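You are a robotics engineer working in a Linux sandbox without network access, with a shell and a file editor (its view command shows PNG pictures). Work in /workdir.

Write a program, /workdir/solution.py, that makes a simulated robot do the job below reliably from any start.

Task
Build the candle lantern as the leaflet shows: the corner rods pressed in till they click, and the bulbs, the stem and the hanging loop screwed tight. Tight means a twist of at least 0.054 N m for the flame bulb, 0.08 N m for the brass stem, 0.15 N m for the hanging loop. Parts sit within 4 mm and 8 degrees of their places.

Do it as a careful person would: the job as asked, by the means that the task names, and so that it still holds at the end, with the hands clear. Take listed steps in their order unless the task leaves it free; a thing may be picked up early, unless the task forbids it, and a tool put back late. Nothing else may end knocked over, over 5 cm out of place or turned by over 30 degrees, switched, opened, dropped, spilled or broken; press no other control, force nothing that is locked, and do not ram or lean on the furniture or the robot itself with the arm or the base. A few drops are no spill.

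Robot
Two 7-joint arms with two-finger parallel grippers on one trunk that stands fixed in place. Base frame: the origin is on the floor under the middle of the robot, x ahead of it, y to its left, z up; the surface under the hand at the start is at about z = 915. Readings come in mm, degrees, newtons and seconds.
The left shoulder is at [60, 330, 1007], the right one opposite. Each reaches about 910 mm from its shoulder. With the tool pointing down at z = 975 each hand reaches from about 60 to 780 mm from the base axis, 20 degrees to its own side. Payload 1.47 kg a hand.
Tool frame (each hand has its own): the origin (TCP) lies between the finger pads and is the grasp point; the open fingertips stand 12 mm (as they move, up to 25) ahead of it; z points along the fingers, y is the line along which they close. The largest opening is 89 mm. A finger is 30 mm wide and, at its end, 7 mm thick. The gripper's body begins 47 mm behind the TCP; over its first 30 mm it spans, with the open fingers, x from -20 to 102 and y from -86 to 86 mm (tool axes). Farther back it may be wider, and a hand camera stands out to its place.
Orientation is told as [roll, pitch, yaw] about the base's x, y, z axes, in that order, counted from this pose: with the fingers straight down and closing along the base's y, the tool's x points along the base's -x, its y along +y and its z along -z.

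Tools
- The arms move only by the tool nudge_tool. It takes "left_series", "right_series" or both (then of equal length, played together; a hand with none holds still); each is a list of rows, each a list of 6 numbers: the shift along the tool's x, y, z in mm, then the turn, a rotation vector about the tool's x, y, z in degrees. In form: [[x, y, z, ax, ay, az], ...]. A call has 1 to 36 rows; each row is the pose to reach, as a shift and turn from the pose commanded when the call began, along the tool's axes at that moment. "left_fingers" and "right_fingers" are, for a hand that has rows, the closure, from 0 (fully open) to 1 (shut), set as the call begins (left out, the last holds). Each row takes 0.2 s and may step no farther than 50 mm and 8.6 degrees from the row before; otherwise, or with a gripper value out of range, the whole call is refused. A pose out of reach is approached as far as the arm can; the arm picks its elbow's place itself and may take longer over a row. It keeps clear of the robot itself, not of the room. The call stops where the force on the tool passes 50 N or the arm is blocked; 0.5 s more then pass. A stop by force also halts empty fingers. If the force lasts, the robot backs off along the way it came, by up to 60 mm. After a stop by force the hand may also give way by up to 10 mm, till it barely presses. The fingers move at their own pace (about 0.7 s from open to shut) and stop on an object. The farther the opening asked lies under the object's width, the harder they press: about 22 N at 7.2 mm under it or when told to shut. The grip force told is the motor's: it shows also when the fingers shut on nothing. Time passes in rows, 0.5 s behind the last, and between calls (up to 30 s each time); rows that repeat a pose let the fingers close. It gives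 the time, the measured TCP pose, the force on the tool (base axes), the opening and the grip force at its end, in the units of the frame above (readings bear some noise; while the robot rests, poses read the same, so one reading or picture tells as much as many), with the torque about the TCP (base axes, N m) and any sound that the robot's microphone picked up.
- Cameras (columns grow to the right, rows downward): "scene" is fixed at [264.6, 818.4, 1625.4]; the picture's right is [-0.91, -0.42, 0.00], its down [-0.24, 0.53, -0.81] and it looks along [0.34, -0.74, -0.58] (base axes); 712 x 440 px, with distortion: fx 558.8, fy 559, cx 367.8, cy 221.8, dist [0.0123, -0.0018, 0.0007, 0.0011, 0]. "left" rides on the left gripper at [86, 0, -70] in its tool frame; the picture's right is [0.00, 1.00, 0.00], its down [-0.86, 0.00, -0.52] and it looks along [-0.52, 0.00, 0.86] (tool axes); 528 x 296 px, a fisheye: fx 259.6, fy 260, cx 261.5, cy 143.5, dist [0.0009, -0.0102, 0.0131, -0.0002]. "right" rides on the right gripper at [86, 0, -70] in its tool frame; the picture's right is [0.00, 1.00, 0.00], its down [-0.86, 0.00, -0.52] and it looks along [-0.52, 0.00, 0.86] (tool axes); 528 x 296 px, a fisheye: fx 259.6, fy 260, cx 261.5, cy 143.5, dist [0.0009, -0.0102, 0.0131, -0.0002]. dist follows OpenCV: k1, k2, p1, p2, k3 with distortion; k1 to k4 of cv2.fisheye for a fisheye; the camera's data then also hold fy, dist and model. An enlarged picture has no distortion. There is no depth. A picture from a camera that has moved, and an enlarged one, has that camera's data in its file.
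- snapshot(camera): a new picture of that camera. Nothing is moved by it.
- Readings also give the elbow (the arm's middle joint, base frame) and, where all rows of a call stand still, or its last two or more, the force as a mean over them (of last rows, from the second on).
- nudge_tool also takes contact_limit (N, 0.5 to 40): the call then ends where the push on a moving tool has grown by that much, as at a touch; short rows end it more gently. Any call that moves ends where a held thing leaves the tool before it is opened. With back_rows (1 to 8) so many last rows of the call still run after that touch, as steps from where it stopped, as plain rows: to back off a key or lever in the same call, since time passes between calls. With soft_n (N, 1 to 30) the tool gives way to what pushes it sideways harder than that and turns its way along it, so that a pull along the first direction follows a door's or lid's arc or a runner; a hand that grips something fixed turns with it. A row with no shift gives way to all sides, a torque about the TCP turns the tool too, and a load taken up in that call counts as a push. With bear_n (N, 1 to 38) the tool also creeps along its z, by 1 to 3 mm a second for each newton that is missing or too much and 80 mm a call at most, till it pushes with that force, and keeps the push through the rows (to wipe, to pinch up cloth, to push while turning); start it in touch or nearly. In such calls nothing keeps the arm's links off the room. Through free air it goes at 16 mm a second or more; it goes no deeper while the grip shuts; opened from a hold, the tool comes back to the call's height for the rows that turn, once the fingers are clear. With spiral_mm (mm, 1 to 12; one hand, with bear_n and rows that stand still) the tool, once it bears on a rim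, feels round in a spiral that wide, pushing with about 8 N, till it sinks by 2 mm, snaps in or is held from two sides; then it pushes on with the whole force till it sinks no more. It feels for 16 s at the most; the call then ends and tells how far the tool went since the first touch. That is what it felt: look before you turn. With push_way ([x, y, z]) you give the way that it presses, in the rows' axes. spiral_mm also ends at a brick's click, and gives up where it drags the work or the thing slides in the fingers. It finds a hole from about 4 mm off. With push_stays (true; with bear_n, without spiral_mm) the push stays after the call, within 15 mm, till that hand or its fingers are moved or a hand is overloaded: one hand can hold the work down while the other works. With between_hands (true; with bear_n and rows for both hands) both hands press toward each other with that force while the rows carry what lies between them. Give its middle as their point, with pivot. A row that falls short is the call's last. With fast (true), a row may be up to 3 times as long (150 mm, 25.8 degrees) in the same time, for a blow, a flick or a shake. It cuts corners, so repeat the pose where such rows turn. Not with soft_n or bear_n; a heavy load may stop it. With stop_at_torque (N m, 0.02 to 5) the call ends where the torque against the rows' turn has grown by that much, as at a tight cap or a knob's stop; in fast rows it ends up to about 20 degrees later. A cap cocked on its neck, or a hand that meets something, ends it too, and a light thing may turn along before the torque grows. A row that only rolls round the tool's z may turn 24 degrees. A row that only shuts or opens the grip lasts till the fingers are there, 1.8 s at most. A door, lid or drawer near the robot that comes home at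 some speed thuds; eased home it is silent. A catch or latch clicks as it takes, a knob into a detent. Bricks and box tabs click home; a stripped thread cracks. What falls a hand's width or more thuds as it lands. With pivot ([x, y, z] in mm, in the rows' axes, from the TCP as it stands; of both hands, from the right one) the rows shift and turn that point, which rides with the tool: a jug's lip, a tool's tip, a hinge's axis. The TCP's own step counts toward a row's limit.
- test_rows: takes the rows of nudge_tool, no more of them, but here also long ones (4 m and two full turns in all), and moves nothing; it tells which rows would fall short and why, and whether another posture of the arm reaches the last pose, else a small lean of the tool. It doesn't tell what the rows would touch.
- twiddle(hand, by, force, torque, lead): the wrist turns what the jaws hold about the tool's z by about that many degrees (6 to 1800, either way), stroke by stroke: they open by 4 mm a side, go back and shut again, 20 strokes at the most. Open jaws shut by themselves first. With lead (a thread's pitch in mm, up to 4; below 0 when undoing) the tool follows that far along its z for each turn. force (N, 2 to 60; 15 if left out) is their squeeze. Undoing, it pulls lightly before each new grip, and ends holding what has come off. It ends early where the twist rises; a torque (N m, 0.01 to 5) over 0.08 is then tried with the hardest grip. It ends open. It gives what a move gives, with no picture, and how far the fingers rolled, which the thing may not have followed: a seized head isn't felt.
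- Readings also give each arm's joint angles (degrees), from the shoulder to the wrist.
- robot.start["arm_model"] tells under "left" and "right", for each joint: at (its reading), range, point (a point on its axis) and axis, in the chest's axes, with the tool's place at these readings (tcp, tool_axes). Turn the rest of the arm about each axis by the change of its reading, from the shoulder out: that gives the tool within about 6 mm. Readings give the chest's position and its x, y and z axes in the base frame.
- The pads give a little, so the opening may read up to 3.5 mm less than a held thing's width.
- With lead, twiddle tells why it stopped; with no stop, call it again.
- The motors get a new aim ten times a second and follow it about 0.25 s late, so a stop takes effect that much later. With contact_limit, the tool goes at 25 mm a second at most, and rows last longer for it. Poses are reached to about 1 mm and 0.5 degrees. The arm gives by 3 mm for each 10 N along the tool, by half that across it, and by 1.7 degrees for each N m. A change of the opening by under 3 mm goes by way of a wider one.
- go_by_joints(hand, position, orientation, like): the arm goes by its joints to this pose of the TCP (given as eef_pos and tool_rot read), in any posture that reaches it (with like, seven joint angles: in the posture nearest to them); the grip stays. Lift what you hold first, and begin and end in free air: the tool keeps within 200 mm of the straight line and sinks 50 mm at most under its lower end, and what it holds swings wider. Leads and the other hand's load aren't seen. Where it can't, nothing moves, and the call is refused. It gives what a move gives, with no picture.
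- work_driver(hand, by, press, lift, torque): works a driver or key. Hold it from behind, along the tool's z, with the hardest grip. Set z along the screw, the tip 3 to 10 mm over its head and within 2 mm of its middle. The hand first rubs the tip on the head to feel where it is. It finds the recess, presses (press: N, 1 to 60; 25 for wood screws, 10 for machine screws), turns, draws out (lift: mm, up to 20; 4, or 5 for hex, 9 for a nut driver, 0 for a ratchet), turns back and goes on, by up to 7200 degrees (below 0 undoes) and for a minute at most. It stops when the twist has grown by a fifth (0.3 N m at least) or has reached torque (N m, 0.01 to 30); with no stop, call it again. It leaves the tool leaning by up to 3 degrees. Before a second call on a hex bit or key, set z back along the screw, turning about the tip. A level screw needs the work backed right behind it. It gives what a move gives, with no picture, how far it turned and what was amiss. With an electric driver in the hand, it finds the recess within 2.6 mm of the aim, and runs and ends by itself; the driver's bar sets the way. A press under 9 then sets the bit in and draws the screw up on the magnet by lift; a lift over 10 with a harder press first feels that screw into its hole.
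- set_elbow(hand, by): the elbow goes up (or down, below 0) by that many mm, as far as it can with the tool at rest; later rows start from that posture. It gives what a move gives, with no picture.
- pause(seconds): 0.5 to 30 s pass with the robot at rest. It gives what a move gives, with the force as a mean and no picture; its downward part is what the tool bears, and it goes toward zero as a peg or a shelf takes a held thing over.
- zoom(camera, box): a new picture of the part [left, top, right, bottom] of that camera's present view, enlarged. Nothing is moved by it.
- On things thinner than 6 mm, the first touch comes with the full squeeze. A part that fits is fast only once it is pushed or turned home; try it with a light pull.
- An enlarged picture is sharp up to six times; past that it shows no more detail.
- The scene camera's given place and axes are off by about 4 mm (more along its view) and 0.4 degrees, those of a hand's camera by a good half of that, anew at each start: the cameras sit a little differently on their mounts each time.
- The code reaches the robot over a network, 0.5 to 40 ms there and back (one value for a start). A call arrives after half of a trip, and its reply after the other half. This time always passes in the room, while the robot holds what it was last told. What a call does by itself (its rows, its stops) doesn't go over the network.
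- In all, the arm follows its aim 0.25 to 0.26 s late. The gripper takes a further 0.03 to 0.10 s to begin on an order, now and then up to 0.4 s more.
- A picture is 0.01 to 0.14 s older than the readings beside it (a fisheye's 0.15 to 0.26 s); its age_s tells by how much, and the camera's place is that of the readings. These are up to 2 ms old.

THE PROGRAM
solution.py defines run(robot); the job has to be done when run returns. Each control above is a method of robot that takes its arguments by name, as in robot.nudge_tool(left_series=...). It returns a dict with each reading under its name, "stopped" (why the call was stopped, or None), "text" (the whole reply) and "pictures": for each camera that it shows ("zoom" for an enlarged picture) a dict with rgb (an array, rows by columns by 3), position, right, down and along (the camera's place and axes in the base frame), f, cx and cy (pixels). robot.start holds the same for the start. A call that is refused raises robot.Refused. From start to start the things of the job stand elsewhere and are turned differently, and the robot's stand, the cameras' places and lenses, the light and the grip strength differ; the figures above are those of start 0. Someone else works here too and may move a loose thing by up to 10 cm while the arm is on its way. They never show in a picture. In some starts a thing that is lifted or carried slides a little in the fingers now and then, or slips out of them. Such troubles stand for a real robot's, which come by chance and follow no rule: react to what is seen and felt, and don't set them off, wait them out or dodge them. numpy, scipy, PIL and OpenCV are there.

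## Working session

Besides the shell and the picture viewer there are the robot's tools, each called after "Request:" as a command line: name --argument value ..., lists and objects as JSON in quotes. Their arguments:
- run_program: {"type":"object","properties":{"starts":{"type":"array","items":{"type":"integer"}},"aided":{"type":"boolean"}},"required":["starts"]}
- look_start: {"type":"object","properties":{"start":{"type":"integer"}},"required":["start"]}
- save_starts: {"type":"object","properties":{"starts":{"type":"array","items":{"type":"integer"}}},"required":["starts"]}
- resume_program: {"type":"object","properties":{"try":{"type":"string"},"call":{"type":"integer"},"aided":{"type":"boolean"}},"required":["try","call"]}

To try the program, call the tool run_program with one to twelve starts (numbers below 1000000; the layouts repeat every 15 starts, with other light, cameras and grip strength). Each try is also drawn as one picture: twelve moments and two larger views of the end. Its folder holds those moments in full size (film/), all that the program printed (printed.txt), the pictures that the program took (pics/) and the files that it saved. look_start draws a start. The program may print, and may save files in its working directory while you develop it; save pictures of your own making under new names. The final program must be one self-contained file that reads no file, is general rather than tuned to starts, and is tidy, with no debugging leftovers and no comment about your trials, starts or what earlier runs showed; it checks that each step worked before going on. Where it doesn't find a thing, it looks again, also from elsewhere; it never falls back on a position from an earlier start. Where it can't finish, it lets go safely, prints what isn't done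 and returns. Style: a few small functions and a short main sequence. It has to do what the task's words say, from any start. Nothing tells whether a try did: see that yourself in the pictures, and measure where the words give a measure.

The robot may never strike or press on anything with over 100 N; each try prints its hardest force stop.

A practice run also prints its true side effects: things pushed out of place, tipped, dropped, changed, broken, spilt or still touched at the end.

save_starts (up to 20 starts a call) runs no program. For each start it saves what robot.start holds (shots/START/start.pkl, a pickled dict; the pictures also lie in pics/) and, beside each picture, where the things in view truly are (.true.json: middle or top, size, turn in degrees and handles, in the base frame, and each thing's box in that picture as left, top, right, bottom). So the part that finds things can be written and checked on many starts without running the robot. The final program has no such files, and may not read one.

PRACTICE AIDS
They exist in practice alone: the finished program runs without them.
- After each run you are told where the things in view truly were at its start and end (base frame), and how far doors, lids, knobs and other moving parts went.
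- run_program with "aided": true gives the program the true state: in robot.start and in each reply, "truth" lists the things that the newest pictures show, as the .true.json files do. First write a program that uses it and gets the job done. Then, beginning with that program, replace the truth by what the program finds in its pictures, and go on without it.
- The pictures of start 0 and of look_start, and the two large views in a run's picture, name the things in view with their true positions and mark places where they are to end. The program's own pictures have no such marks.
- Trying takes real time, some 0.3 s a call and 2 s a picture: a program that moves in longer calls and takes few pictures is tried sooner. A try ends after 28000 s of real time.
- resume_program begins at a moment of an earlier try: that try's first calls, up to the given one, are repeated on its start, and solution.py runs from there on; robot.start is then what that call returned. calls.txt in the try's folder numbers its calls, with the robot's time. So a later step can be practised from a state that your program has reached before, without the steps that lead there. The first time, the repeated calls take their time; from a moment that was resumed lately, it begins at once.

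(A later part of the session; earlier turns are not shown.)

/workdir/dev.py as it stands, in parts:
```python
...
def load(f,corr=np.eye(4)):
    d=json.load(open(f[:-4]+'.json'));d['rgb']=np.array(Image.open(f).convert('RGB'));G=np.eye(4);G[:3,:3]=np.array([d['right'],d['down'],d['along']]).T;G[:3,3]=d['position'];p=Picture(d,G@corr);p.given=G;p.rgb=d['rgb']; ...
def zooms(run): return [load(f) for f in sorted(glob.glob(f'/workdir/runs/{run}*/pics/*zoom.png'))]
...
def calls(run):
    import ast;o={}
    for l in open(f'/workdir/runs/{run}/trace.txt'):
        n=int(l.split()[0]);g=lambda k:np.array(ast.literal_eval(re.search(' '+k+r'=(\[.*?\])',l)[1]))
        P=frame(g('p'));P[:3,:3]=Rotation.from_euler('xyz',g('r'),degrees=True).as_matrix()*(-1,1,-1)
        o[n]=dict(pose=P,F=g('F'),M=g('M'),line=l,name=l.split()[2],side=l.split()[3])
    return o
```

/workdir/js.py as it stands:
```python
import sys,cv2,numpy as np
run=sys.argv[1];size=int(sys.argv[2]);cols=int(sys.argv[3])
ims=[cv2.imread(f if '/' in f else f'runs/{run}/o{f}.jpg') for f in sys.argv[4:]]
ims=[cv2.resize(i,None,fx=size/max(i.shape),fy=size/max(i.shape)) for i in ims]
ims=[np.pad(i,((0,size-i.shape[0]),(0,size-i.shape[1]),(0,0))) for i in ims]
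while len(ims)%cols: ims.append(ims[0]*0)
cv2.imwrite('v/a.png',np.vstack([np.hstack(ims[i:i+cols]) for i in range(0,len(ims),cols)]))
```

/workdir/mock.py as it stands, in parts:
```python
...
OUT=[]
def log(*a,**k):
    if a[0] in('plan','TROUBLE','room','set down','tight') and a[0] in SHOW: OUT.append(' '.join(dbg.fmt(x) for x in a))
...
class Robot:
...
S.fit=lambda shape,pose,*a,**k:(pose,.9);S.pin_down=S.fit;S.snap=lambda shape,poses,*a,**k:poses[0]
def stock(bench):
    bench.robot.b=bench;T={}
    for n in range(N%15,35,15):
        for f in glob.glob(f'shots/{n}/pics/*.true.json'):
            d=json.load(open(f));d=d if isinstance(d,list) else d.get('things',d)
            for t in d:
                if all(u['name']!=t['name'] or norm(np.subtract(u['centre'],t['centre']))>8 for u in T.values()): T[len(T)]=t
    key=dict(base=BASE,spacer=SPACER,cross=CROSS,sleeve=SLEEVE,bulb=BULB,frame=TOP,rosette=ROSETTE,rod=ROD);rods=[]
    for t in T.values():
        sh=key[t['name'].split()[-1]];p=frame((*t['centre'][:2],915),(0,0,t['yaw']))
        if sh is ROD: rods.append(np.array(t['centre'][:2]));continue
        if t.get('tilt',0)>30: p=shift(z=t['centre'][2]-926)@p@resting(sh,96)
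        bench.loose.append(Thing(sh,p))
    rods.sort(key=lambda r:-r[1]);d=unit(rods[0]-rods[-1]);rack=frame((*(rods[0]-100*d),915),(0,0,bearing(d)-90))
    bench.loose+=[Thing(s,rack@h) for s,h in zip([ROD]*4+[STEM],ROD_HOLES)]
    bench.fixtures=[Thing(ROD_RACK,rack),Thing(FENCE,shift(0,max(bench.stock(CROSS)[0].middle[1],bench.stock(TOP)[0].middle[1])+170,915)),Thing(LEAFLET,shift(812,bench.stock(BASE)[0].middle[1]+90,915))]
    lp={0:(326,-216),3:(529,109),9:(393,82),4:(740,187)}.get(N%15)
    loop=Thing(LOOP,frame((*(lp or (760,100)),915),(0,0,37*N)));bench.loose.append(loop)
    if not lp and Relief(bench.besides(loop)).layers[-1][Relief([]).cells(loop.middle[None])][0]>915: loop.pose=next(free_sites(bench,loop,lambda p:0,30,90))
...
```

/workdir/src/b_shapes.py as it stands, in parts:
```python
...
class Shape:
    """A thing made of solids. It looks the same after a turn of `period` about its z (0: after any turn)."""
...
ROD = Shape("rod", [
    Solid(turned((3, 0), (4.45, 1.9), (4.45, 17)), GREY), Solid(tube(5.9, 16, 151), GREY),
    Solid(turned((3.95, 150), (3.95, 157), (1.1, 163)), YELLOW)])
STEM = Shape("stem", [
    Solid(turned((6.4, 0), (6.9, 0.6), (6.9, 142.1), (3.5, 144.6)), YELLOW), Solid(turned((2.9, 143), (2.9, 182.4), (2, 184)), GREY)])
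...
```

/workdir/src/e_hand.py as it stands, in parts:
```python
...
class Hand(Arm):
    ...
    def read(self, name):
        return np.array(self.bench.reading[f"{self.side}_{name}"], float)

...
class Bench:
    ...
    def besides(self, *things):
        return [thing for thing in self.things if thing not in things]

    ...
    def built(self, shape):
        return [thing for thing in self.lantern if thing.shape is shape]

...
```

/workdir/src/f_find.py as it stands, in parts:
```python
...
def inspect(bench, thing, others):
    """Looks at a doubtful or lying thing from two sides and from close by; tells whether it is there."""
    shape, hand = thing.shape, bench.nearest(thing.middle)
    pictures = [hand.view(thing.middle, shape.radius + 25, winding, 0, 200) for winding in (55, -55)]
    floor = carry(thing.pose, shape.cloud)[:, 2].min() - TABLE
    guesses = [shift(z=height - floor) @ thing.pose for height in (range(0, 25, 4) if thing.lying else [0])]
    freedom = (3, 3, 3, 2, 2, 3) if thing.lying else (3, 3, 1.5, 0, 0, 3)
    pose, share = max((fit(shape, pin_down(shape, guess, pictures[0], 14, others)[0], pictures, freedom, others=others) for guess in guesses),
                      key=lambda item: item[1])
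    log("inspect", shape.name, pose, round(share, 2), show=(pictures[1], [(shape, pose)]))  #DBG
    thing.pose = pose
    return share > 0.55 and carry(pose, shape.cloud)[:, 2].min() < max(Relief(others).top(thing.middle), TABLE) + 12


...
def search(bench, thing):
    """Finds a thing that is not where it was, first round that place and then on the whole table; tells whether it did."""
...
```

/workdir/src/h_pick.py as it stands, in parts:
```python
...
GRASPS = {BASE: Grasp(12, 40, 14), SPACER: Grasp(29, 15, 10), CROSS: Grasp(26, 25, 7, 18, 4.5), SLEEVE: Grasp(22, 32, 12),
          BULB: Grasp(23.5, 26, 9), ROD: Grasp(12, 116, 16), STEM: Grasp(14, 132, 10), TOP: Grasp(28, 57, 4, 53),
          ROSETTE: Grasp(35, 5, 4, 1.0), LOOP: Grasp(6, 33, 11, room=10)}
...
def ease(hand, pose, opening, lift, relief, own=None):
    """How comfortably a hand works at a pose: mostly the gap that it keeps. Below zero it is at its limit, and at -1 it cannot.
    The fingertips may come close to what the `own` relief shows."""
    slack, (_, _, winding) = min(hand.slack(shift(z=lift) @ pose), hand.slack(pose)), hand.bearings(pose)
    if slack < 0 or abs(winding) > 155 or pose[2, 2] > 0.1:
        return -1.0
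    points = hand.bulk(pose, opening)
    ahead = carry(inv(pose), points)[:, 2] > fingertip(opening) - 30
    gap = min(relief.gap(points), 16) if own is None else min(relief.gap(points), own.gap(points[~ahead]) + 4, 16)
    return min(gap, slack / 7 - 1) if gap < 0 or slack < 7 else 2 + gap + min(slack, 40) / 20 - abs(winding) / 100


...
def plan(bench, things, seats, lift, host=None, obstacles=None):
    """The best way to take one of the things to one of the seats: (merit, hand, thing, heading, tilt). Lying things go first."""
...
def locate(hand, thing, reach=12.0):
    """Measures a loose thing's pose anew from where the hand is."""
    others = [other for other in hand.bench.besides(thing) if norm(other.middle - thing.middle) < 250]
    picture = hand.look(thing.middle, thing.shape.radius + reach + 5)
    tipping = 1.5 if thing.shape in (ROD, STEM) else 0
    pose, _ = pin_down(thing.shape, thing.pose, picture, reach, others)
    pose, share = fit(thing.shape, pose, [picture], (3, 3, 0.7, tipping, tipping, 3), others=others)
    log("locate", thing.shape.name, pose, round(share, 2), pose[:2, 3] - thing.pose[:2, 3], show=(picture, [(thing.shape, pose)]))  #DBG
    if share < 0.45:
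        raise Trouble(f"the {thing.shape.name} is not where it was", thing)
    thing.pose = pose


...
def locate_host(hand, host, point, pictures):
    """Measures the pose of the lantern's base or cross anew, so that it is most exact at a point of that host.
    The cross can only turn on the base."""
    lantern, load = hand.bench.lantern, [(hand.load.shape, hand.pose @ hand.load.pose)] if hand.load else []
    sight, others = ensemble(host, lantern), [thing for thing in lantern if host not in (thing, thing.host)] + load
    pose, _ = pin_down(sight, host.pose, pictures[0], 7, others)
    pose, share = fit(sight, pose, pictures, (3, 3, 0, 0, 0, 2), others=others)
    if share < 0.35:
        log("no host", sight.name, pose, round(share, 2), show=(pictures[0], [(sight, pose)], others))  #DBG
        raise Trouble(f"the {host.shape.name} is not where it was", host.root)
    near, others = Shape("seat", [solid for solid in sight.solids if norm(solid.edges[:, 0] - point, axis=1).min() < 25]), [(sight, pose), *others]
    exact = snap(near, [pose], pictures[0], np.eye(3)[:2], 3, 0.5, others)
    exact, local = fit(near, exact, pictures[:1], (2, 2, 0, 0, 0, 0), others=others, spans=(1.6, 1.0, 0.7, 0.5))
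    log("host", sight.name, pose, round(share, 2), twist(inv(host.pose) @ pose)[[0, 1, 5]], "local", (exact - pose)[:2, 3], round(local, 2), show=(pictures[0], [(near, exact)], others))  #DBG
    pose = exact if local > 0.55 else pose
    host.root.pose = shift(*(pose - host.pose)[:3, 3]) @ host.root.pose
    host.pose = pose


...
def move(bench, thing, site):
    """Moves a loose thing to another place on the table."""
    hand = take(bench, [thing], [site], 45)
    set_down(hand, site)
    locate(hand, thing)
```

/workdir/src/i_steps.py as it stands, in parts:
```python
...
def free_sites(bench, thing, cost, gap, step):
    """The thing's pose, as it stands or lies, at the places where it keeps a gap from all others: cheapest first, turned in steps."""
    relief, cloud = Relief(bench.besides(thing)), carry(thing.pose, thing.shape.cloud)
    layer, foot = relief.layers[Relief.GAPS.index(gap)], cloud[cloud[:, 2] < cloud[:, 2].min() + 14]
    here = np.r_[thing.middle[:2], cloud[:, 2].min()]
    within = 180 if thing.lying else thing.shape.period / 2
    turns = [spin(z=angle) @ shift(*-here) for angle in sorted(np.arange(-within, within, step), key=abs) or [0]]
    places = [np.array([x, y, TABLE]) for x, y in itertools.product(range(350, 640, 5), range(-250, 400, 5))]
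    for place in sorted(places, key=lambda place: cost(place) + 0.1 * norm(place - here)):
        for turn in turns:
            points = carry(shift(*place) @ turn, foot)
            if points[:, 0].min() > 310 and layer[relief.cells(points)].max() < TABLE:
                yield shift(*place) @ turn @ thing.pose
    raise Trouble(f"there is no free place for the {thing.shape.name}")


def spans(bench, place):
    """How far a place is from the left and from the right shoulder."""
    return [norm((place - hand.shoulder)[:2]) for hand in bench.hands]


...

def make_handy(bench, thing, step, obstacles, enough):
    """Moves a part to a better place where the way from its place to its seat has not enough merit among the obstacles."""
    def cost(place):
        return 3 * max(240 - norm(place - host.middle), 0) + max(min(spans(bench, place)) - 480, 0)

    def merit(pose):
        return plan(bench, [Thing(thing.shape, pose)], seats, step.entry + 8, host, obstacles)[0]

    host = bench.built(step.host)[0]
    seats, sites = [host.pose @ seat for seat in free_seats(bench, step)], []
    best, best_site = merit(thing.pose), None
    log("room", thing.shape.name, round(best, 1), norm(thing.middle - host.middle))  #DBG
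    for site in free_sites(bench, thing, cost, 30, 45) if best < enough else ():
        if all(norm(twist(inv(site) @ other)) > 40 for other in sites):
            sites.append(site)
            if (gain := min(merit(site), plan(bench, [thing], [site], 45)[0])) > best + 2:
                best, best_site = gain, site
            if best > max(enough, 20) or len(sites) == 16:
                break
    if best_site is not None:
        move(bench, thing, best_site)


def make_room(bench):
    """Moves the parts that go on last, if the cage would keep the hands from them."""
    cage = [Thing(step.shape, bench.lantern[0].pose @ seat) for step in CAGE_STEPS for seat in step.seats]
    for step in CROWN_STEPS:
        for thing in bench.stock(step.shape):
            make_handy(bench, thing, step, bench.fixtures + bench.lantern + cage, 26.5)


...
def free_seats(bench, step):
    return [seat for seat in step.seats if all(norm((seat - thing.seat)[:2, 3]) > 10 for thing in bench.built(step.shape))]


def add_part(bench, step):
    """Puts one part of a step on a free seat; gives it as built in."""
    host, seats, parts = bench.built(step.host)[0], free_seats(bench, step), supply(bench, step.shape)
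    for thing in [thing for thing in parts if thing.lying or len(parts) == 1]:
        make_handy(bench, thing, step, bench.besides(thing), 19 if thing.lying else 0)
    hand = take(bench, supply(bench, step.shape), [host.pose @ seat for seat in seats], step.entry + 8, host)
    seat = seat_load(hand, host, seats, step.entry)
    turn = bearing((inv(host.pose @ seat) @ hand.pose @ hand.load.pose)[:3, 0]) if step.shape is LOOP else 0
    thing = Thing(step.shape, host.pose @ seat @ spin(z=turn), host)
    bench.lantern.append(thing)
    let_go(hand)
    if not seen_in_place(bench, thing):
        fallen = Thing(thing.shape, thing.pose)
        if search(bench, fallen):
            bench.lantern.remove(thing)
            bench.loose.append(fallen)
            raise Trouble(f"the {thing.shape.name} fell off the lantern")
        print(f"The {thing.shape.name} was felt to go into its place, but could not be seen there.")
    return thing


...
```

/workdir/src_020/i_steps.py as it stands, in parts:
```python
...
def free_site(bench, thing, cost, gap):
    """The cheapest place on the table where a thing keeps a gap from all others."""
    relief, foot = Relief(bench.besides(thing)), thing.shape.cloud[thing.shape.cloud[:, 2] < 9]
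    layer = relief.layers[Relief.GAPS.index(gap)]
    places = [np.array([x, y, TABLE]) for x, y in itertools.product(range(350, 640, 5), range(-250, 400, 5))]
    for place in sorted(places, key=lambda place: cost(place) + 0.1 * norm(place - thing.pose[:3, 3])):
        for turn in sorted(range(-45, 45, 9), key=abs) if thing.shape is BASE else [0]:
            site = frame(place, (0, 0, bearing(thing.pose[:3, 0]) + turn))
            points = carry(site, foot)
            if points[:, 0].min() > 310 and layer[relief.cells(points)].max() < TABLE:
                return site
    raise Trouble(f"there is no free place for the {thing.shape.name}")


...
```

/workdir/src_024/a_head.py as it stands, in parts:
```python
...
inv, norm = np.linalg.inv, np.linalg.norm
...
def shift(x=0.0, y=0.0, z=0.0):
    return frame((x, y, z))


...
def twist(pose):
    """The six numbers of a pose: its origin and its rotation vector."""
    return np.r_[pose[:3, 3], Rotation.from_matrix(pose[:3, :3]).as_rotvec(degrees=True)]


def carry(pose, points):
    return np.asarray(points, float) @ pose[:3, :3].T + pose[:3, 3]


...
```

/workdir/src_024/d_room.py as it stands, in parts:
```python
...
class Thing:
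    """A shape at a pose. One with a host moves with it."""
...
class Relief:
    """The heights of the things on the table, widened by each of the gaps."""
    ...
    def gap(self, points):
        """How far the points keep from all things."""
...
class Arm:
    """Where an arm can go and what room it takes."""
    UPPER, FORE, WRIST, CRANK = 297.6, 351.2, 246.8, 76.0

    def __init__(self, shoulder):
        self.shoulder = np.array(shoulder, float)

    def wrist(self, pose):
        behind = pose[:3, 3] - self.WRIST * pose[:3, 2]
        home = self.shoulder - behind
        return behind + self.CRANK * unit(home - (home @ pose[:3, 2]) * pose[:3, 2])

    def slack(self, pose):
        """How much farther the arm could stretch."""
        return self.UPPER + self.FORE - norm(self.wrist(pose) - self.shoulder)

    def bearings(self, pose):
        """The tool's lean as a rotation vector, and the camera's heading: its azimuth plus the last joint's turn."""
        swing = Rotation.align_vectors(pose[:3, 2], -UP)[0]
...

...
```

View /workdir/runs/025_start66/film.png

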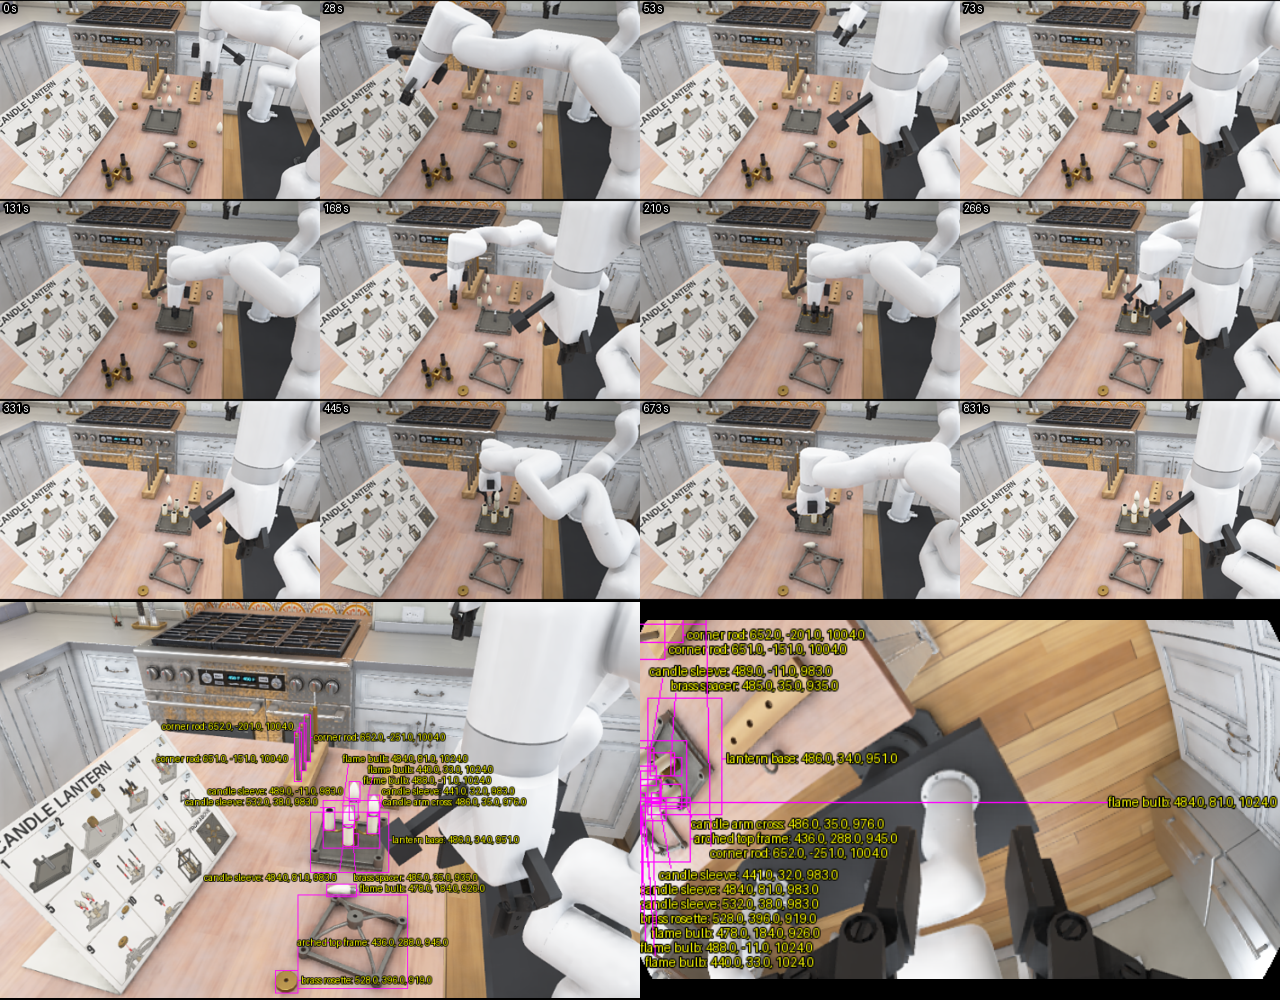

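```bash
cd /workdir && awk '$1>=203 && $1<=210' runs/025_start63/log.txt | cut -c1-250; python3 - <<'E'
from dev import *
import pickle,ast
C=calls('025_start63');h=Arm((60,-330,1007))
for n in range(205,226):
    c=C[n];print(n,c['name'],c['side'],c['pose'][:3,3].round(),round(norm(h.wrist(c['pose'])-h.shoulder)),np.round(h.bearings(c['pose'])[1:]),re.search(r'J=(\[.*?\])',c['line'])[1])
s=pickle.load(open('shots/0/start.pkl','rb'));print(s['arm_model']['right']['range'])
# nearest wrist distances in all runs
for run in sorted(glob.glob('runs/02[45]_*')):
    C=calls(run[5:]);o=[]
    for c in C.values():
        h=Arm((60,330 if c['side']=='left' else -330,1007));J=ast.literal_eval(re.search(r'J=(\[.*?\])',c['line'])[1]);o.append((norm(h.wrist(c['pose'])-h.shoulder),*J))
    o=np.array(o);print(run,o[:,0].min().round(),o[:,1:].min(0),o[:,1:].max(0))
E
grep -h "out of reach" runs/02[45]*/log.txt | cut -c1-200 | head -30
```

```text
204 321s  down [-0.72 0.09 0.19] [0 0.2 1.5]
207 324s check sleeve [-0.39 -0.87 -0.92 -0.37 0.12 -0.05] 0.89
207 324s room bulb 19.1 441.9
207 324s plan bulb 19.1 right -179.9 -50 <363.6,-360.8,11.3 y6.9 l95.4>
210 331s locate bulb <364.7,-360.8,12.4 y7.1 l95.4> 0.7 [1.05 -0]
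205 nudge_tool right [ 462.   37. 1007.] 529 [43.  6.] [19.7, 14.3, 26.1, 94.0, -6.9, 73.1, -1.0]
206 nudge_tool right [ 460.   37. 1057.] 553 [43.  5.] [20.3, 14.0, 26.3, 86.3, -6.5, 81.1, -1.2]
207 zoom right [ 460.   37. 1057.] 553 [43.  5.] [20.3, 14.0, 26.3, 86.3, -6.5, 81.1, -1.2]
208 nudge_tool right [ 330. -363.  997.] 121 [-28.  33.] [14.2, -104.1, -37.6, 180.8, -45.4, 58.3, 10.8]
209 set_elbow right [ 330. -363.  997.] 122 [-28.  33.] [12.6, -103.0, -36.5, 181.0, -43.3, 56.9, 9.3]
210 zoom right [ 330. -363.  997.] 122 [-28.  33.] [12.6, -103.0, -36.5, 181.0, -43.3, 56.9, 9.3]
211 nudge_tool right [ 335. -364.  976.] 108 [-27.  33.] [25.5, -115.7, -51.1, 181.1, -66.0, 72.2, 19.5]
212 nudge_tool right [ 335. -364.  974.] 108 [-27.  33.] [25.4, -115.2, -51.8, 181.0, -66.4, 72.0, 19.7]
213 nudge_tool right [ 335. -364.  973.] 107 [-27.  33.] [25.7, -115.9, -52.5, 181.1, -67.2, 72.8, 19.9]
214 nudge_tool right [ 336. -364.  973.] 108 [-27.  33.] [25.7, -115.8, -52.5, 181.0, -67.2, 72.7, 19.9]
215 nudge_tool right [ 337. -366.  969.] 107 [-27.  33.] [25.4, -115.0, -53.8, 181.0, -68.5, 72.4, 19.6]
216 nudge_tool right [ 337. -366.  969.] 107 [-27.  33.] [25.4, -115.0, -53.8, 181.0, -68.4, 72.4, 19.6]
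217 nudge_tool right [ 338. -368. 1019.] 152 [-27.  33.] [31.2, -103.8, -38.3, 173.2, -55.4, 67.4, 21.5]
218 nudge_tool right [ 334. -362.  994.] 165 [ -20. -154.] [-7.1, -78.1, -7.2, 175.0, 3.5, 48.7, 161.9]
219 zoom right [ 334. -362.  994.] 165 [ -20. -154.] [-7.1, -78.1, -7.2, 175.0, 3.5, 48.7, 161.9]
220 nudge_tool right [ 333. -365.  972.] 145 [ -21. -154.] [-10.2, -78.8, -5.5, 178.7, 7.4, 46.2, 158.2]
221 nudge_tool right [ 334. -363.  947.] 125 [ -19. -156.] [-23.2, -78.4, 14.1, 181.1, 36.1, 47.5, 140.8]
222 nudge_tool right [ 333. -364.  947.] 125 [ -19. -155.] [-23.4, -78.7, 13.7, 181.1, 35.9, 47.8, 140.7]
223 nudge_tool right [ 333. -364.  947.] 125 [ -19. -155.] [-23.4, -78.6, 13.7, 181.1, 35.8, 47.9, 140.7]
224 nudge_tool right [ 333. -364.  947.] 125 [ -19. -156.] [-23.4, -78.6, 13.7, 181.1, 35.9, 47.8, 140.7]
225 nudge_tool right [ 334. -365.  994.] 165 [ -20. -155.] [-27.2, -77.9, 11.1, 173.5, 32.2, 54.9, 141.2]
[[-175.0, 175.0], [-116.0, 118.0], [-175.0, 175.0], [-3.0, 181.0], [-175.0, 175.0], [-95.0, 178.0], [-175.0, 175.0]]
runs/024_start53 431.0 [ -55.1  -41.   -40.2   43.5  -29.4   65.6 -135.2] [ 93.2  22.9  41.7 120.2  23.8 120.3 143.8]
runs/024_start54 294.0 [ -30.2  -51.2  -33.4   34.8  -54.3   53.4 -142.3] [ 78.7  46.1  42.8 149.9  30.7 125.4 150.9]
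runs/024_start55 354.0 [ -28.4  -46.8  -49.4   36.4  -32.5   19.1 -157.1] [ 93.7  50.6  57.9 137.3  30.1 123.1 119.2]
runs/024_start56 336.0 [ -22.4  -40.2  -31.    37.9  -20.7   53.7 -151.4] [ 70.1  44.   40.6 141.1  31.8 120.2 116.7]
runs/024_start57 301.0 [ -19.   -39.2  -31.6   32.2  -21.8   53.4 -157.9] [ 58.2  48.5  32.8 148.4  32.7 120.3 117.4]
runs/024_start58 331.0 [ -25.7  -39.3  -31.2   31.9  -22.5   36.2 -139.9] [ 65.9  49.6  42.7 142.3  33.3 121.  160.1]
runs/024_start59 366.0 [ -22.8  -38.8  -31.7   36.7  -21.    58.  -142.7] [ 66.2  47.7  37.2 134.8  32.5 121.  160.9]
runs/024_start60 176.0 [ -23.5  -48.7  -55.9   37.5  -41.4  -31.5 -157.8] [103.7  44.4  39.3 167.8  73.  121.7 143.8]
runs/025_start61 286.0 [ -16.5  -39.   -29.6   43.9  -17.8   58.6 -142.3] [ 71.6  33.4  36.1 151.4  30.4 118.9 118. ]
runs/025_start62 304.0 [ -20.4  -40.7  -37.4   39.5  -23.9   47.8 -141. ] [ 72.   51.   49.4 147.8  36.7 121.9 115.5]
runs/025_start63 107.0 [ -45.2 -115.9  -53.8   43.1  -68.5  -23.8 -134.6] [ 74.2  45.1  39.6 181.1  36.1 118.4 161.9]
runs/025_start64 373.0 [ -22.4  -41.   -33.6   41.1  -15.9   60.9 -140.3] [ 69.3  50.   30.8 133.1  26.7 117.4 117.2]
runs/025_start65 326.0 [  -6.9  -40.   -36.2   45.5  -23.    55.8 -141.7] [ 68.   44.3  29.7 143.3  36.1 121.6 116. ]
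runs/025_start66 345.0 [ -53.9  -40.   -32.8   41.8  -31.    42.6 -141.4] [ 69.6  48.9  60.6 139.2  34.1 120.8 132.2]
runs/025_start67 311.0 [ -21.6  -41.6  -38.3   42.9  -21.9   57.6 -141.6] [ 67.5  46.6  50.7 146.4  33.8 121.5 115.5]
runs/025_start68 318.0 [ -37.6  -41.7  -44.3   39.9  -32.3   43.6 -132.4] [100.6  48.7  34.4 144.8  26.9 125.6 147.4]
211 332s    ! nudge_tool right hand out of reach, approached as far as the arm can: row 1 (row 1: joint 2, 4 at its end (1 is at the shoulder); short by 7.0 mm and 0.0 degrees)
212 333s    ! nudge_tool right hand out of reach, approached as far as the arm can: row 1 (row 1: joint 2, 4 at its end (1 is at the shoulder); short by 4.0 mm and 0.0 degrees)
213 334s    ! nudge_tool right hand out of reach, approached as far as the arm can: row 1 (row 1: joint 2, 4 at its end (1 is at the shoulder); short by 3.0 mm and 0.0 degrees)
214 335s    ! nudge_tool right hand out of reach, approached as far as the arm can: row 1 (row 1: joint 2, 4 at its end (1 is at the shoulder); short by 3.0 mm and 0.0 degrees)
215 336s    ! nudge_tool right hand out of reach, approached as far as the arm can: row 2 (row 2: joint 2, 4 at its end (1 is at the shoulder); short by 6.0 mm and 0.0 degrees)
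```

```bash
cd /workdir && python3 - <<'E'
def sub(f,a,b):
    s=open(f).read();assert s.count(a)==1,(f,a,s.count(a));open(f,'w').write(s.replace(a,b))
f='src/h_pick.py'
sub(f,'''    near, others = Shape("seat", [solid for solid in sight.solids if norm(solid.edges[:, 0] - point, axis=1).min() < 25]), [(sight, pose), *others]
''','''    gaps = [norm(solid.edges[:, 0] - point, axis=1).min() for solid in sight.solids]
    near, others = Shape("seat", [solid for solid, gap in zip(sight.solids, gaps) if gap < min(gaps) + 22]), [(sight, pose), *others]
''')
sub(f,'''    slack, (_, _, winding) = min(hand.slack(shift(z=lift) @ pose), hand.slack(pose)), hand.bearings(pose)
''','''    slack = min(hand.slack(shift(z=lift) @ pose), hand.slack(pose), norm(hand.wrist(pose) - hand.shoulder) - hand.FOLDED)
    winding = hand.bearings(pose)[2]
''')
sub(f,"(3, 3, 0.7, tipping, tipping, 3)","(3, 3, 0.7 * thing.lying, tipping, tipping, 3)")
sub('src/f_find.py',"else (3, 3, 1.5, 0, 0, 3)","else (3, 3, 0, 0, 0, 3)")
sub('src/d_room.py',"UPPER, FORE, WRIST, CRANK = 297.6, 351.2, 246.8, 76.0","UPPER, FORE, WRIST, CRANK, FOLDED = 297.6, 351.2, 246.8, 76.0, 140.0")
f='src/i_steps.py'
s=open(f).read()
a=s.index('def make_handy');b=s.index('def make_room')
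s=s[:a]+'''def relocate(bench, thing, merit, least, enough):
    """Moves a part to a place near the shoulders and away from the lantern, if one has more than the least merit."""
    def cost(place):
        return 3 * max(240 - norm(place - bench.lantern[0].middle), 0) + max(min(spans(bench, place)) - 480, 0)

    best, sites = None, []
    for site in free_sites(bench, thing, cost, 30, 45):
        if all(norm(twist(inv(site) @ other)) > 40 for other in sites):
            sites.append(site)
            if (gain := min(merit(site), plan(bench, [thing], [site], 45)[0])) > least + 2:
                least, best = gain, site
            if least > max(enough, 20) or len(sites) == 16:
                break
    if best is not None:
        move(bench, thing, best)


def make_way(bench, thing):
    """Moves the loose neighbours away that keep the fingers from a part."""
    def merit(*ignored):
        return plan(bench, [thing], [thing.pose], 45, obstacles=bench.besides(thing, *ignored))[0]

    cloud = carry(shift(z=3) @ thing.pose, thing.shape.cloud)
    gaps = {other: Relief([other]).gap(cloud) for other in bench.loose if other is not thing and other.shape not in (ROD, STEM)}
    neighbours = sorted((other for other in gaps if gaps[other] < 30), key=gaps.get)
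    for other in neighbours:
        if merit() < 12 < merit(*neighbours):
            relocate(bench, other, lambda site: 30, 0, 20)


def make_handy(bench, thing, step, obstacles, enough):
    """Moves a part to a better place where the way from its place to its seat has not enough merit among the obstacles."""
    def merit(pose):
        return plan(bench, [Thing(thing.shape, pose)], seats, step.entry + 8, host, obstacles)[0]

    host = bench.built(step.host)[0]
    seats = [host.pose @ seat for seat in free_seats(bench, step)]
    log("room", thing.shape.name, round(merit(thing.pose), 1), norm(thing.middle - host.middle))  #DBG
    if (now := merit(thing.pose)) < enough:
        relocate(bench, thing, merit, now, enough)


'''+s[b:]
s=s.replace('''        make_handy(bench, thing, step, bench.besides(thing), 19''','''        make_way(bench, thing)
        make_handy(bench, thing, step, bench.besides(thing), 19''')
s=s.replace("layer, foot = relief.layers[Relief.GAPS.index(gap)], cloud[cloud[:, 2] < cloud[:, 2].min() + 14]","layer = relief.layers[Relief.GAPS.index(gap)]").replace("points = carry(shift(*place) @ turn, foot)","points = carry(shift(*place) @ turn, cloud[::3])")
open(f,'w').write(s)
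s=open('mock.py').read()
a=s.index('def stock');
s=s[:a]+'''SH={v.name:v for v in vars(S).values() if isinstance(v,Shape)}
def stock(bench):
    bench.robot.b=bench;h=open(f'runs/{RUN}/zooms.pkl','rb')
    while len((z:=pickle.load(h))[7])<23: pass
    T=[Thing(SH[n],p) for n,p in z[7]];bench.fixtures=[t for t in T if t.shape not in GRASPS];bench.loose=[t for t in T if t.shape in GRASPS]
S.take_stock=stock
for RUN in sys.argv[1:]:
    N=int(RUN.split('start')[1]);OUT.clear();t=time.time();run(Robot(N%15));print('==',N,round(time.time()-t),'s')
    print('; '.join(o.replace('plan ','').split(' <')[0] if o.startswith('plan') else o for o in OUT if not o.startswith('room')))
'''
open('mock.py','w').write(s)
E
python3 build.py; (python3 mock.py 025_start66 > m1.txt 2>&1 &  python3 mock.py 025_start63 > m2.txt 2>&1; wait); cat m1.txt m2.txt
```

```text
The lantern is built.
== 66 44 s
base 30.8 left 0 0; set down base <485.0,35.0,-5.9 y1.4 l0.0> [-0.5 0.2 0.9]; rosette 32.7 left 330 0; set down rosette <500.0,395.0,-4.0 y77.4 l0.0> [-0.5 0.2 0.9]; spacer 29.3 right 15 6; cross 28.8 left 0 0; sleeve 30 right 15 0; sleeve 30 right 30 0; sleeve 28.9 right 150 0; sleeve 23.2 right 15 28; top frame 32.7 left 0 0; set down top frame <420.0,285.0,-4.0 y32.2 l0.0> [-0.5 0.2 0.9]; bulb 18.5 left 0.09 60; set down bulb <511.4,336.7,10.6 y-172.7 l96.0> [-0.5 0.2 0.9]; bulb 18.4 left 0.09 60; bulb 31.4 left 300 0; bulb 31.3 right 60 0; bulb 27.3 right 240 0; rod 30.6 right 60 0; rod 30.6 right 60 0; rod 30.5 right 60 0; rod 27.7 right 0 6; stem 31.5 right 315 0; top frame 31.8 left 0 0; rosette 30.2 left 285 0; loop 29.9 left 0 0
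The lantern is built.
== 63 47 s
base 27.5 right 90 6; set down base <430.0,70.0,-5.9 y-49.7 l0.0> [-0.4 0.3 -1.1]; loop 28.9 left 0 0; set down loop <515.0,395.0,-3.9 y18.0 l0.0> [0 0.2 -0.1]; spacer 28.4 left 315 0; cross 28.6 left 0 0; sleeve 30 right 30 0; sleeve 30 left 300 0; sleeve 30 right 15 0; sleeve 29.8 right 15 0; bulb 18.1 right -179.9 -75; set down bulb <347.3,-221.3,10.3 y96.9 l95.4> [-0.4 0.3 -1.1]; bulb 21.1 right -179.9 -40; bulb 31.1 left 315 0; bulb 30.3 right 315 0; bulb 29.9 right 120 0; rod 30.8 right 60 0; rod 30.8 right 60 0; rod 30.8 right 315 0; rod 30.6 right 300 0; stem 31.9 right 45 0; top frame 32.1 left 0 0; rosette 29.7 right 30 0; loop 30.4 left 0 0
```

```bash
cd /workdir && (python3 mock.py 024_start54 024_start55 024_start56 024_start57 024_start58 024_start59 024_start60 > m1.txt 2>&1 &  python3 mock.py 025_start61 025_start62 025_start64 025_start65 025_start67 025_start68 > m2.txt 2>&1; wait); cat m1.txt m2.txt | sed -E 's/ <[^>]*> \[[^]]*\]//g; s/(sleeve|rod) (29|3[0-9])[.0-9]* (left|right) [-0-9]+ [-0-9]+; //g' | cut -c1-520; grep -B3 -A14 "peck" runs/025_start68/log.txt | cut -c1-170 | head -40
```

```text
The lantern is built.
== 54 35 s
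base 30.9 left 0 0; set down base; rosette 32.7 right 30 0; set down rosette; spacer 32.7 left 315 0; cross 28.8 left 0 0; bulb 31.4 right 45 0; bulb 31.3 right 315 0; bulb 31.3 right 60 0; bulb 24.6 left 0 20; rod 27.6 right 45 6; rod 27.3 right 15 6; stem 31.6 right 60 0; top frame 28.8 left 0 6; rosette 30.2 right 30 0; loop 29.9 right 0 0
The lantern is built.
== 55 34 s
base 30.7 left 0 0; set down base; rosette 27.1 left 345 20; set down rosette; spacer 32.6 left 345 0; cross 28.2 left 0 0; sleeve 21.9 right 15 36; bulb 31.1 left 315 0; bulb 30.2 left 270 0; bulb 29.8 right 135 0; bulb 24.2 right 345 28; rod 26.7 right 315 12; stem 31.6 right 60 0; top frame 32 left 0 0; rosette 31.3 left 330 0; loop 30.3 left 0 0
The lantern is built.
== 56 38 s
rosette 28.5 left 345 12; set down rosette; loop 30.9 left 0 0; set down loop; spacer 32.2 left 45 0; cross 28.9 left 0 0; sleeve 26.8 right 15 6; bulb 31.4 left 285 0; bulb 31.3 left 285 0; bulb 31.3 left 255 0; bulb 31.2 left 285 0; rod 27.4 right 60 6; rod 25.6 right 45 20; stem 28.8 right 15 6; top frame 32 left 0 0; rosette 30.4 left 60 0; loop 30.2 left 0 0
The lantern is built.
== 57 35 s
rosette 32.7 left 345 0; set down rosette; spacer 32.6 left 345 0; cross 28.7 left 0 0; sleeve 25.5 left 345 12; bulb 31.4 left 300 0; bulb 31.3 right 75 0; bulb 31.2 right 75 0; bulb 28 right 60 6; rod 27.8 right 45 6; rod 26.4 left 330 12; stem 28.7 right 45 6; top frame 31.9 left 0 0; rosette 30.3 left 345 0; loop 29.9 left 0 0
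The lantern is built.
== 58 31 s
base 30.9 left 0 0; set down base; loop 30.9 right 0 0; set down loop; spacer 32.7 right 45 0; cross 28.7 left 0 0; sleeve 25.3 right 30 12; bulb 31.4 left 285 0; bulb 31.2 right 60 0; bulb 30.2 right 60 0; bulb 24.5 right 0 28; rod 27.8 right 30 6; stem 31.8 right 45 0; top frame 31.9 left 0 0; rosette 27 left 270 6; loop 30.1 left 180 0
The lantern is built.
== 59 30 s
base 30.9 left 0 0; set down base; spacer 29.5 left 345 6; cross 28.9 left 0 0; sleeve 26.8 left 330 6; bulb 31.2 right 90 0; bulb 30.3 right 90 0; bulb 29.8 right 150 0; bulb 26.1 right 45 6; rod 27.7 right 15 6; stem 31.6 right 75 0; top frame 31.8 left 0 0; rosette 30.3 left 300 0; loop 29.9 left 0 0
Trying again: no rosette was found.
Trying again: no rosette was found.
Trying again: no rosette was found.
Trying again: no rosette was found.
Trying again: no rosette was found.
Gave up: no rosette was found. Not done: rod, rod, rod, rod, stem, top frame, rosette, loop.
== 60 25 s
base 30.8 left 0 0; set down base; spacer 32.4 left 30 0; cross 28.8 left 0 0; sleeve 24.6 right 15 20; bulb 21.8 left 179.8 -40; bulb 31.3 left 285 0; bulb 28.1 right 45 6; bulb 24.1 left 210 -20; TROUBLE no rosette was found; TROUBLE no rosette was found; TROUBLE no rosette was found; TROUBLE no rosette was found; TROUBLE no rosette was found; TROUBLE no rosette was found
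The lantern is built.
== 61 37 s
base 30.9 left 0 0; set down base; rosette 32.6 right 90 0; set down rosette; spacer 31.6 left 0 0; cross 28.7 left 0 0; bulb 31.4 left 315 0; bulb 31.2 right 75 0; bulb 31.2 right 75 0; bulb 31 right 45 0; rod 27.1 right 60 6; rod 27 right 300 6; rod 26.6 right 45 12; rod 26.4 right 0 12; stem 28.6 right 0 6; top frame 32.1 left 0 0; rosette 27.6 left 225 -6; loop 30.2 left 0 0
The lantern is built.
== 62 31 s
loop 31 right 0 0; set down loop; spacer 28.5 left 345 12; cross 28.8 left 0 0; sleeve 26.6 left 330 6; sleeve 25.7 right 0 12; sleeve 24 right 15 20; bulb 31.4 left 300 0; bulb 31.4 right 60 0; bulb 31.3 left 270 0; bulb 30.9 left 300 0; rod 25.5 right 45 20; rod 25.4 right 15 20; stem 26.8 right 15 12; top frame 32 left 0 0; rosette 30.4 left 345 0; loop 29.6 left 180 0
The lantern is built.
== 64 44 s
spacer 32.6 left 0 0; cross 28.8 left 0 0; sleeve 25.4 right 15 12; bulb 31.3 right 45 0; bulb 31.3 left 315 0; bulb 31.2 left 240 0; bulb 26.7 left 285 12; rod 26.9 right 45 12; rod 25.6 left 315 20; stem 27.2 right 90 -12; top frame 31.9 left 0 0; rosette 30.4 left 345 0; loop 25.4 left 0 12
The lantern is built.
== 65 34 s
spacer 32.7 left 345 0; cross 28.9 left 0 0; sleeve 26.6 left 300 6; sleeve 25.6 left 330 12; bulb 31.4 left 300 0; bulb 31.3 left 300 0; bulb 31 left 285 0; bulb 27 right 300 12; rod 27.7 right 45 6; rod 27.7 right 45 6; rod 27.3 left 315 6; stem 26.8 right 0 12; top frame 31.9 left 0 0; rosette 30.2 left 300 0; loop 29.9 left 180 0
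The lantern is built.
== 67 43 s
base 30.8 left 0 0; set down base; rosette 28.8 left 315 0; set down rosette; loop 30.5 left 0 0; set down loop; spacer 32.7 left 330 0; cross 28.7 left 0 0; bulb 31.4 left 300 0; bulb 31.3 right 75 0; bulb 31.2 left 285 0; bulb 30.4 right 315 0; rod 26.9 right 30 12; stem 31.6 right 45 0; top frame 31.7 left 0 0; rosette 29.9 left 345 0; loop 27 left 0 6
The lantern is built.
== 68 34 s
base 31 left 0 0; set down base; loop 31 right 0 0; set down loop; spacer 32.6 left 15 0; cross 28.8 left 0 0; sleeve 23 right 30 28; bulb 31.4 left 315 0; bulb 31.3 left 270 0; bulb 31.1 left 225 0; bulb 26.9 right 30 6; rod 27.5 left 315 6; rod 26.7 left 330 12; stem 26.5 right 0 20; top frame 31.9 left 90 0; rosette 30.3 left 0 0; loop 30 left 180 0
306 646s host cross <551.4,151.0,31.0 y-52.8 l0.0> 0.61 [4.55 1.46 -2.36] local [-0.47 0.16] 0.73
310 650s  down [0.23 -0.17 4.33] [-1.2 -1 1]
311 652s  bear [0.79 -0.64 3.03] [0.8 -0.7 6.8]
312 653s  peck 1.7 0
314 655s  down [0.43 -0.26 3.73] [0.4 -0.1 1.4]
315 657s  bear [0.71 0.88 2.83] [0.4 -0.3 7.1]
316 658s  peck -1.7 0
318 660s  down [1.48 -0.72 3.33] [0.7 -0.2 0.1]
319 662s  bear [1.11 -0.82 3.13] [-0.4 -0.9 7.2]
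320 663s  peck 0.85 1.47
322 665s  down [-1.97 1.86 -0.66] [-0.7 1.6 0.4]
325 667s check bulb [-7.15 1.25 2.87 -0.31 -0.09 0.01] 0.91
328 675s host cross <546.6,154.9,31.0 y-51.0 l0.0> 0.64 [-5.56 -1.2 1.88] local [-0.58 0.34] 0.67
333 747s    ! twiddle fingers rolled: 895.0 | strokes: 8 | stopped: the twist at the wrist rose to the torque asked for
333 747s tight bulb True [895]
336 749s host base <546.7,154.5,0.0 y-50.6 l0.0> 0.53 [0.96 0 -0.11] local [0.29 -0.23] 0.65
```

```bash
cd /workdir && awk '$1>=270 && $1<=311' runs/025_start68/log.txt | cut -c1-190; ls runs/025_start68/o3* ; python3 js.py 025_start68 480 3 306_load 306_host 325_check
```

```text
271 536s took bulb left 0 o 23.6 g 22.5 [-0.22 -0.62 41.3]
275 542s load bulb [-0.49 -0.01 1.65 -0.57 -0.06 0] 0.89
275 542s host cross <547.4,153.7,31.0 y-51.4 l0.0> 0.8 [1.2 0.09 -1.19] local [0.01 -0.39] 0.79
280 547s  down [-0.46 0.1 0.25] [0.5 0.9 0.8]
283 549s check bulb [-0.03 0.59 0.07 -0.05 0.88 -0.4] 0.84
285 550s host cross <547.5,154.1,31.0 y-50.5 l0.0> 0.73 [-0.52 0.47 0.96] local [-0.06 -0.44] 0.64
290 622s    ! twiddle fingers rolled: 906.0 | strokes: 8 | stopped: the twist at the wrist rose to the torque asked for
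290 622s tight bulb True [906]
291 623s room bulb 24.7 277
291 623s plan bulb 24.7 right 315 12 <696.9,-77.3,0.0 y-2.4 l0.0>
294 631s locate bulb <697.0,-78.3,0.5 y-3.3 l0.0> 0.86 [0.07 -1]
298 636s  at grasp -0.2 [-0.7 -0.2 -0.1]
301 640s took bulb right 12 o 23.2 g 27.3 [-10 0.26 41.9]
306 646s load bulb [0.37 0.02 0.01 -0.08 -0.13 0.02] 0.98
306 646s host cross <551.4,151.0,31.0 y-52.8 l0.0> 0.61 [4.55 1.46 -2.36] local [-0.47 0.16] 0.73
310 650s  down [0.23 -0.17 4.33] [-1.2 -1 1]
311 652s  bear [0.79 -0.64 3.03] [0.8 -0.7 6.8]
runs/025_start68/o306_host.jpg
runs/025_start68/o306_load.jpg
runs/025_start68/o325_check.jpg
runs/025_start68/o328_host.jpg
runs/025_start68/o336_host.jpg
```

View /workdir/v/a.png

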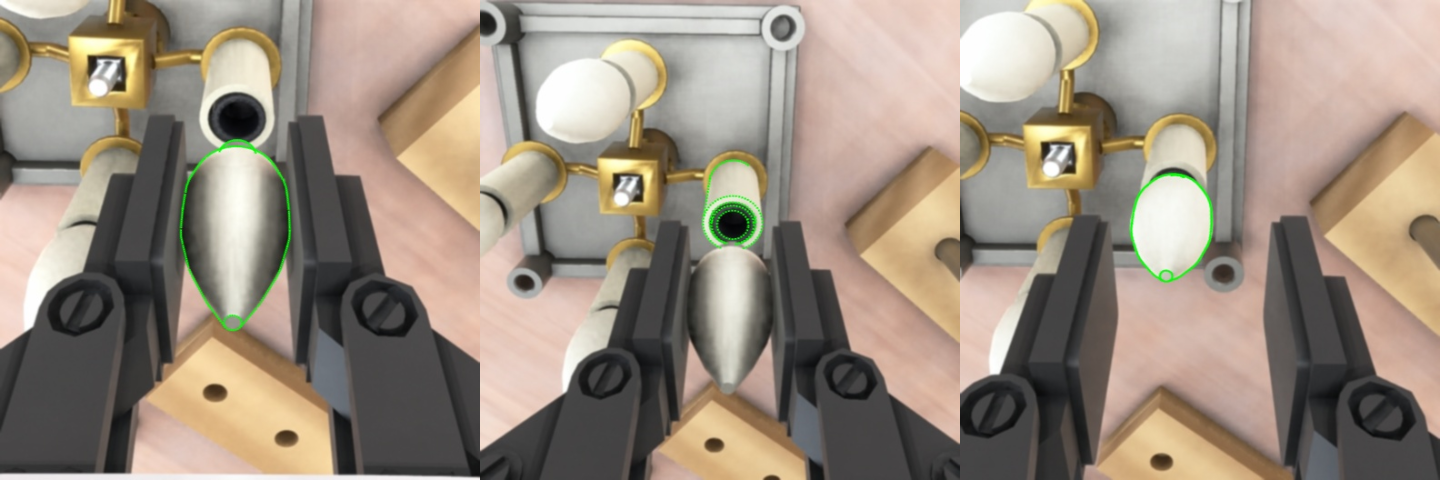

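```bash
cd /workdir && awk '$1>=302 && $1<=310' runs/025_start68/trace.txt | cut -c1-330; python3 - <<'E'
from dev import *
import ast
# pose change between a move's reply and the zooms that follow, and host jumps
big=[]
for run in sorted(glob.glob('runs/02[45]_*')):
    C=calls(run[5:]);R={int(l.split()[0]):l for l in open(run+'/log.txt') if ' host ' in l}
    for n,l in R.items():
        d=[float(x) for x in re.search(r'> [\d.]+ \[(.*?)\]',l)[1].split()]
        k=n
        while C[k]['name']=='zoom':k-=1
        big.append((round(float(np.hypot(d[0],d[1])),1),run[-2:],n,C[k]['name'],C[k]['side'],re.search(r'rows=(\d+)',C[k]['line'])[1],round(float(norm((C[n]['pose']-C[k]['pose'])[:3,3])),1)))
big.sort(reverse=True);print(len(big));print(*big[:22],sep='\n');print(np.percentile([b[0] for b in big],[50,75,90,95]), max(b[-1] for b in big))
E
cat runs/025_start68/pics/$(ls runs/025_start68/pics | grep json | tail -9 | head -1)
```

```text
302 641.0 nudge_tool right rows=4 {} p=[698.5, -78.4, 1002.7] r=[0.3, 11.7, 132.7] F=[0.0, -0.2, -0.6] M=[0.01, 0.0, 0.02] o=23.2 g=27.6 J=[19.7, 48.4, 14.2, 42.2, -22.0, 87.9, 76.7] 
303 644.7 nudge_tool right rows=15 {} p=[578.4, 117.7, 1070.7] r=[-0.1, 11.8, -140.1] F=[-0.7, 0.4, 0.3] M=[-0.01, -0.02, 0.0] o=23.2 g=27.3 J=[24.3, 41.1, 34.4, 49.6, -23.8, 82.7, 10.0] 
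304 645.7 set_elbow right rows=0 {'hand': 'right', 'by': 200} p=[579.8, 115.9, 1071.2] r=[0.0, 12.0, -140.2] F=[2.0, -0.5, -0.3] M=[0.02, -0.01, 0.01] o=23.2 g=27.7 J=[30.3, 38.5, 20.4, 50.6, -13.9, 80.7, 6.3] right hand out of reach, approached as far as the arm can: row 1
305 645.7 zoom right rows=0 {'camera': 'right', 'box': [170, 124, 352, 296]} p=[579.8, 115.9, 1071.2] r=[0.0, 12.0, -140.2] F=[2.0, -0.5, -0.3] M=[0.02, -0.01, 0.01] o=23.2 g=27.7 J=[30.3, 38.5, 20.4, 50.6, -13.9, 80.7, 6.3] 
306 645.7 zoom right rows=0 {'camera': 'right', 'box': [143, 57, 368, 282]} p=[579.8, 115.9, 1071.2] r=[0.0, 12.0, -140.2] F=[2.0, -0.5, -0.3] M=[0.02, -0.01, 0.01] o=23.2 g=27.7 J=[30.3, 38.5, 20.4, 50.6, -13.9, 80.7, 6.3] 
307 647.6 nudge_tool right rows=1 {} p=[577.7, 117.2, 1050.8] r=[-0.5, 12.1, -140.0] F=[-0.8, 0.4, -0.3] M=[0.01, -0.01, 0.0] o=23.2 g=27.7 J=[28.8, 36.5, 21.0, 57.5, -13.1, 75.8, 6.5] 
308 648.3 nudge_tool right rows=1 {} p=[578.5, 115.1, 1053.3] r=[-0.5, 12.1, -140.0] F=[0.0, -0.3, 0.4] M=[-0.01, 0.02, 0.01] o=23.2 g=27.0 J=[28.7, 36.5, 20.9, 57.1, -13.1, 76.1, 6.3] 
309 649.0 nudge_tool right rows=1 {} p=[579.9, 115.3, 1053.1] r=[-0.2, 11.8, -140.5] F=[-0.7, -0.5, -0.2] M=[-0.05, 0.0, 0.0] o=23.2 g=27.6 J=[29.3, 37.3, 20.6, 55.6, -13.5, 77.2, 6.7] 
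310 650.4 nudge_tool right rows=3 {'contact_limit': 5.0} p=[579.5, 114.9, 1048.5] r=[-0.1, 12.1, -140.0] F=[-1.2, -1.0, 1.0] M=[0.0, 0.03, -0.02] o=23.2 g=27.5 J=[28.8, 36.5, 20.7, 57.9, -13.4, 75.5, 6.4] stopped in row 3 (right hand): touch
310
(12.1, '56', 880, 'set_elbow', 'left', '0', 0.0)
(5.7, '68', 328, 'nudge_tool', 'left', '13', 0.0)
(4.8, '68', 306, 'set_elbow', 'right', '0', 0.0)
(3.1, '59', 376, 'nudge_tool', 'right', '15', 0.0)
(2.9, '54', 537, 'nudge_tool', 'right', '15', 0.0)
(2.6, '66', 119, 'nudge_tool', 'left', '10', 0.0)
(2.5, '62', 149, 'nudge_tool', 'right', '16', 0.0)
(2.3, '68', 221, 'nudge_tool', 'left', '7', 0.0)
(2.3, '65', 81, 'nudge_tool', 'left', '9', 0.0)
(2.3, '64', 184, 'nudge_tool', 'right', '3', 0.0)
(2.3, '59', 393, 'nudge_tool', 'right', '3', 0.0)
(2.2, '66', 142, 'set_elbow', 'right', '0', 0.0)
(2.2, '63', 137, 'set_elbow', 'right', '0', 0.0)
(2.2, '62', 78, 'nudge_tool', 'left', '8', 0.0)
(2.2, '54', 528, 'nudge_tool', 'right', '19', 0.0)
(2.1, '58', 92, 'nudge_tool', 'right', '20', 0.0)
(2.0, '66', 213, 'nudge_tool', 'left', '7', 0.0)
(2.0, '54', 594, 'nudge_tool', 'right', '19', 0.0)
(1.9, '65', 182, 'nudge_tool', 'left', '2', 0.0)
(1.9, '59', 159, 'nudge_tool', 'left', '7', 0.0)
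(1.8, '67', 248, 'set_elbow', 'right', '0', 0.0)
(1.8, '66', 270, 'set_elbow', 'right', '0', 0.0)
[0.8  1.2  1.61 2.06] 0.0
{"position": [600.3, 166.0, 1141.1], "right": [-0.2969, -0.9549, 0.0029], "down": [-0.8182, 0.256, 0.5148], "along": [-0.4923, 0.1506, -0.8573], "f": 500.3, "cx": 258.6, "cy": 240.2, "age_s": 0.161}
```

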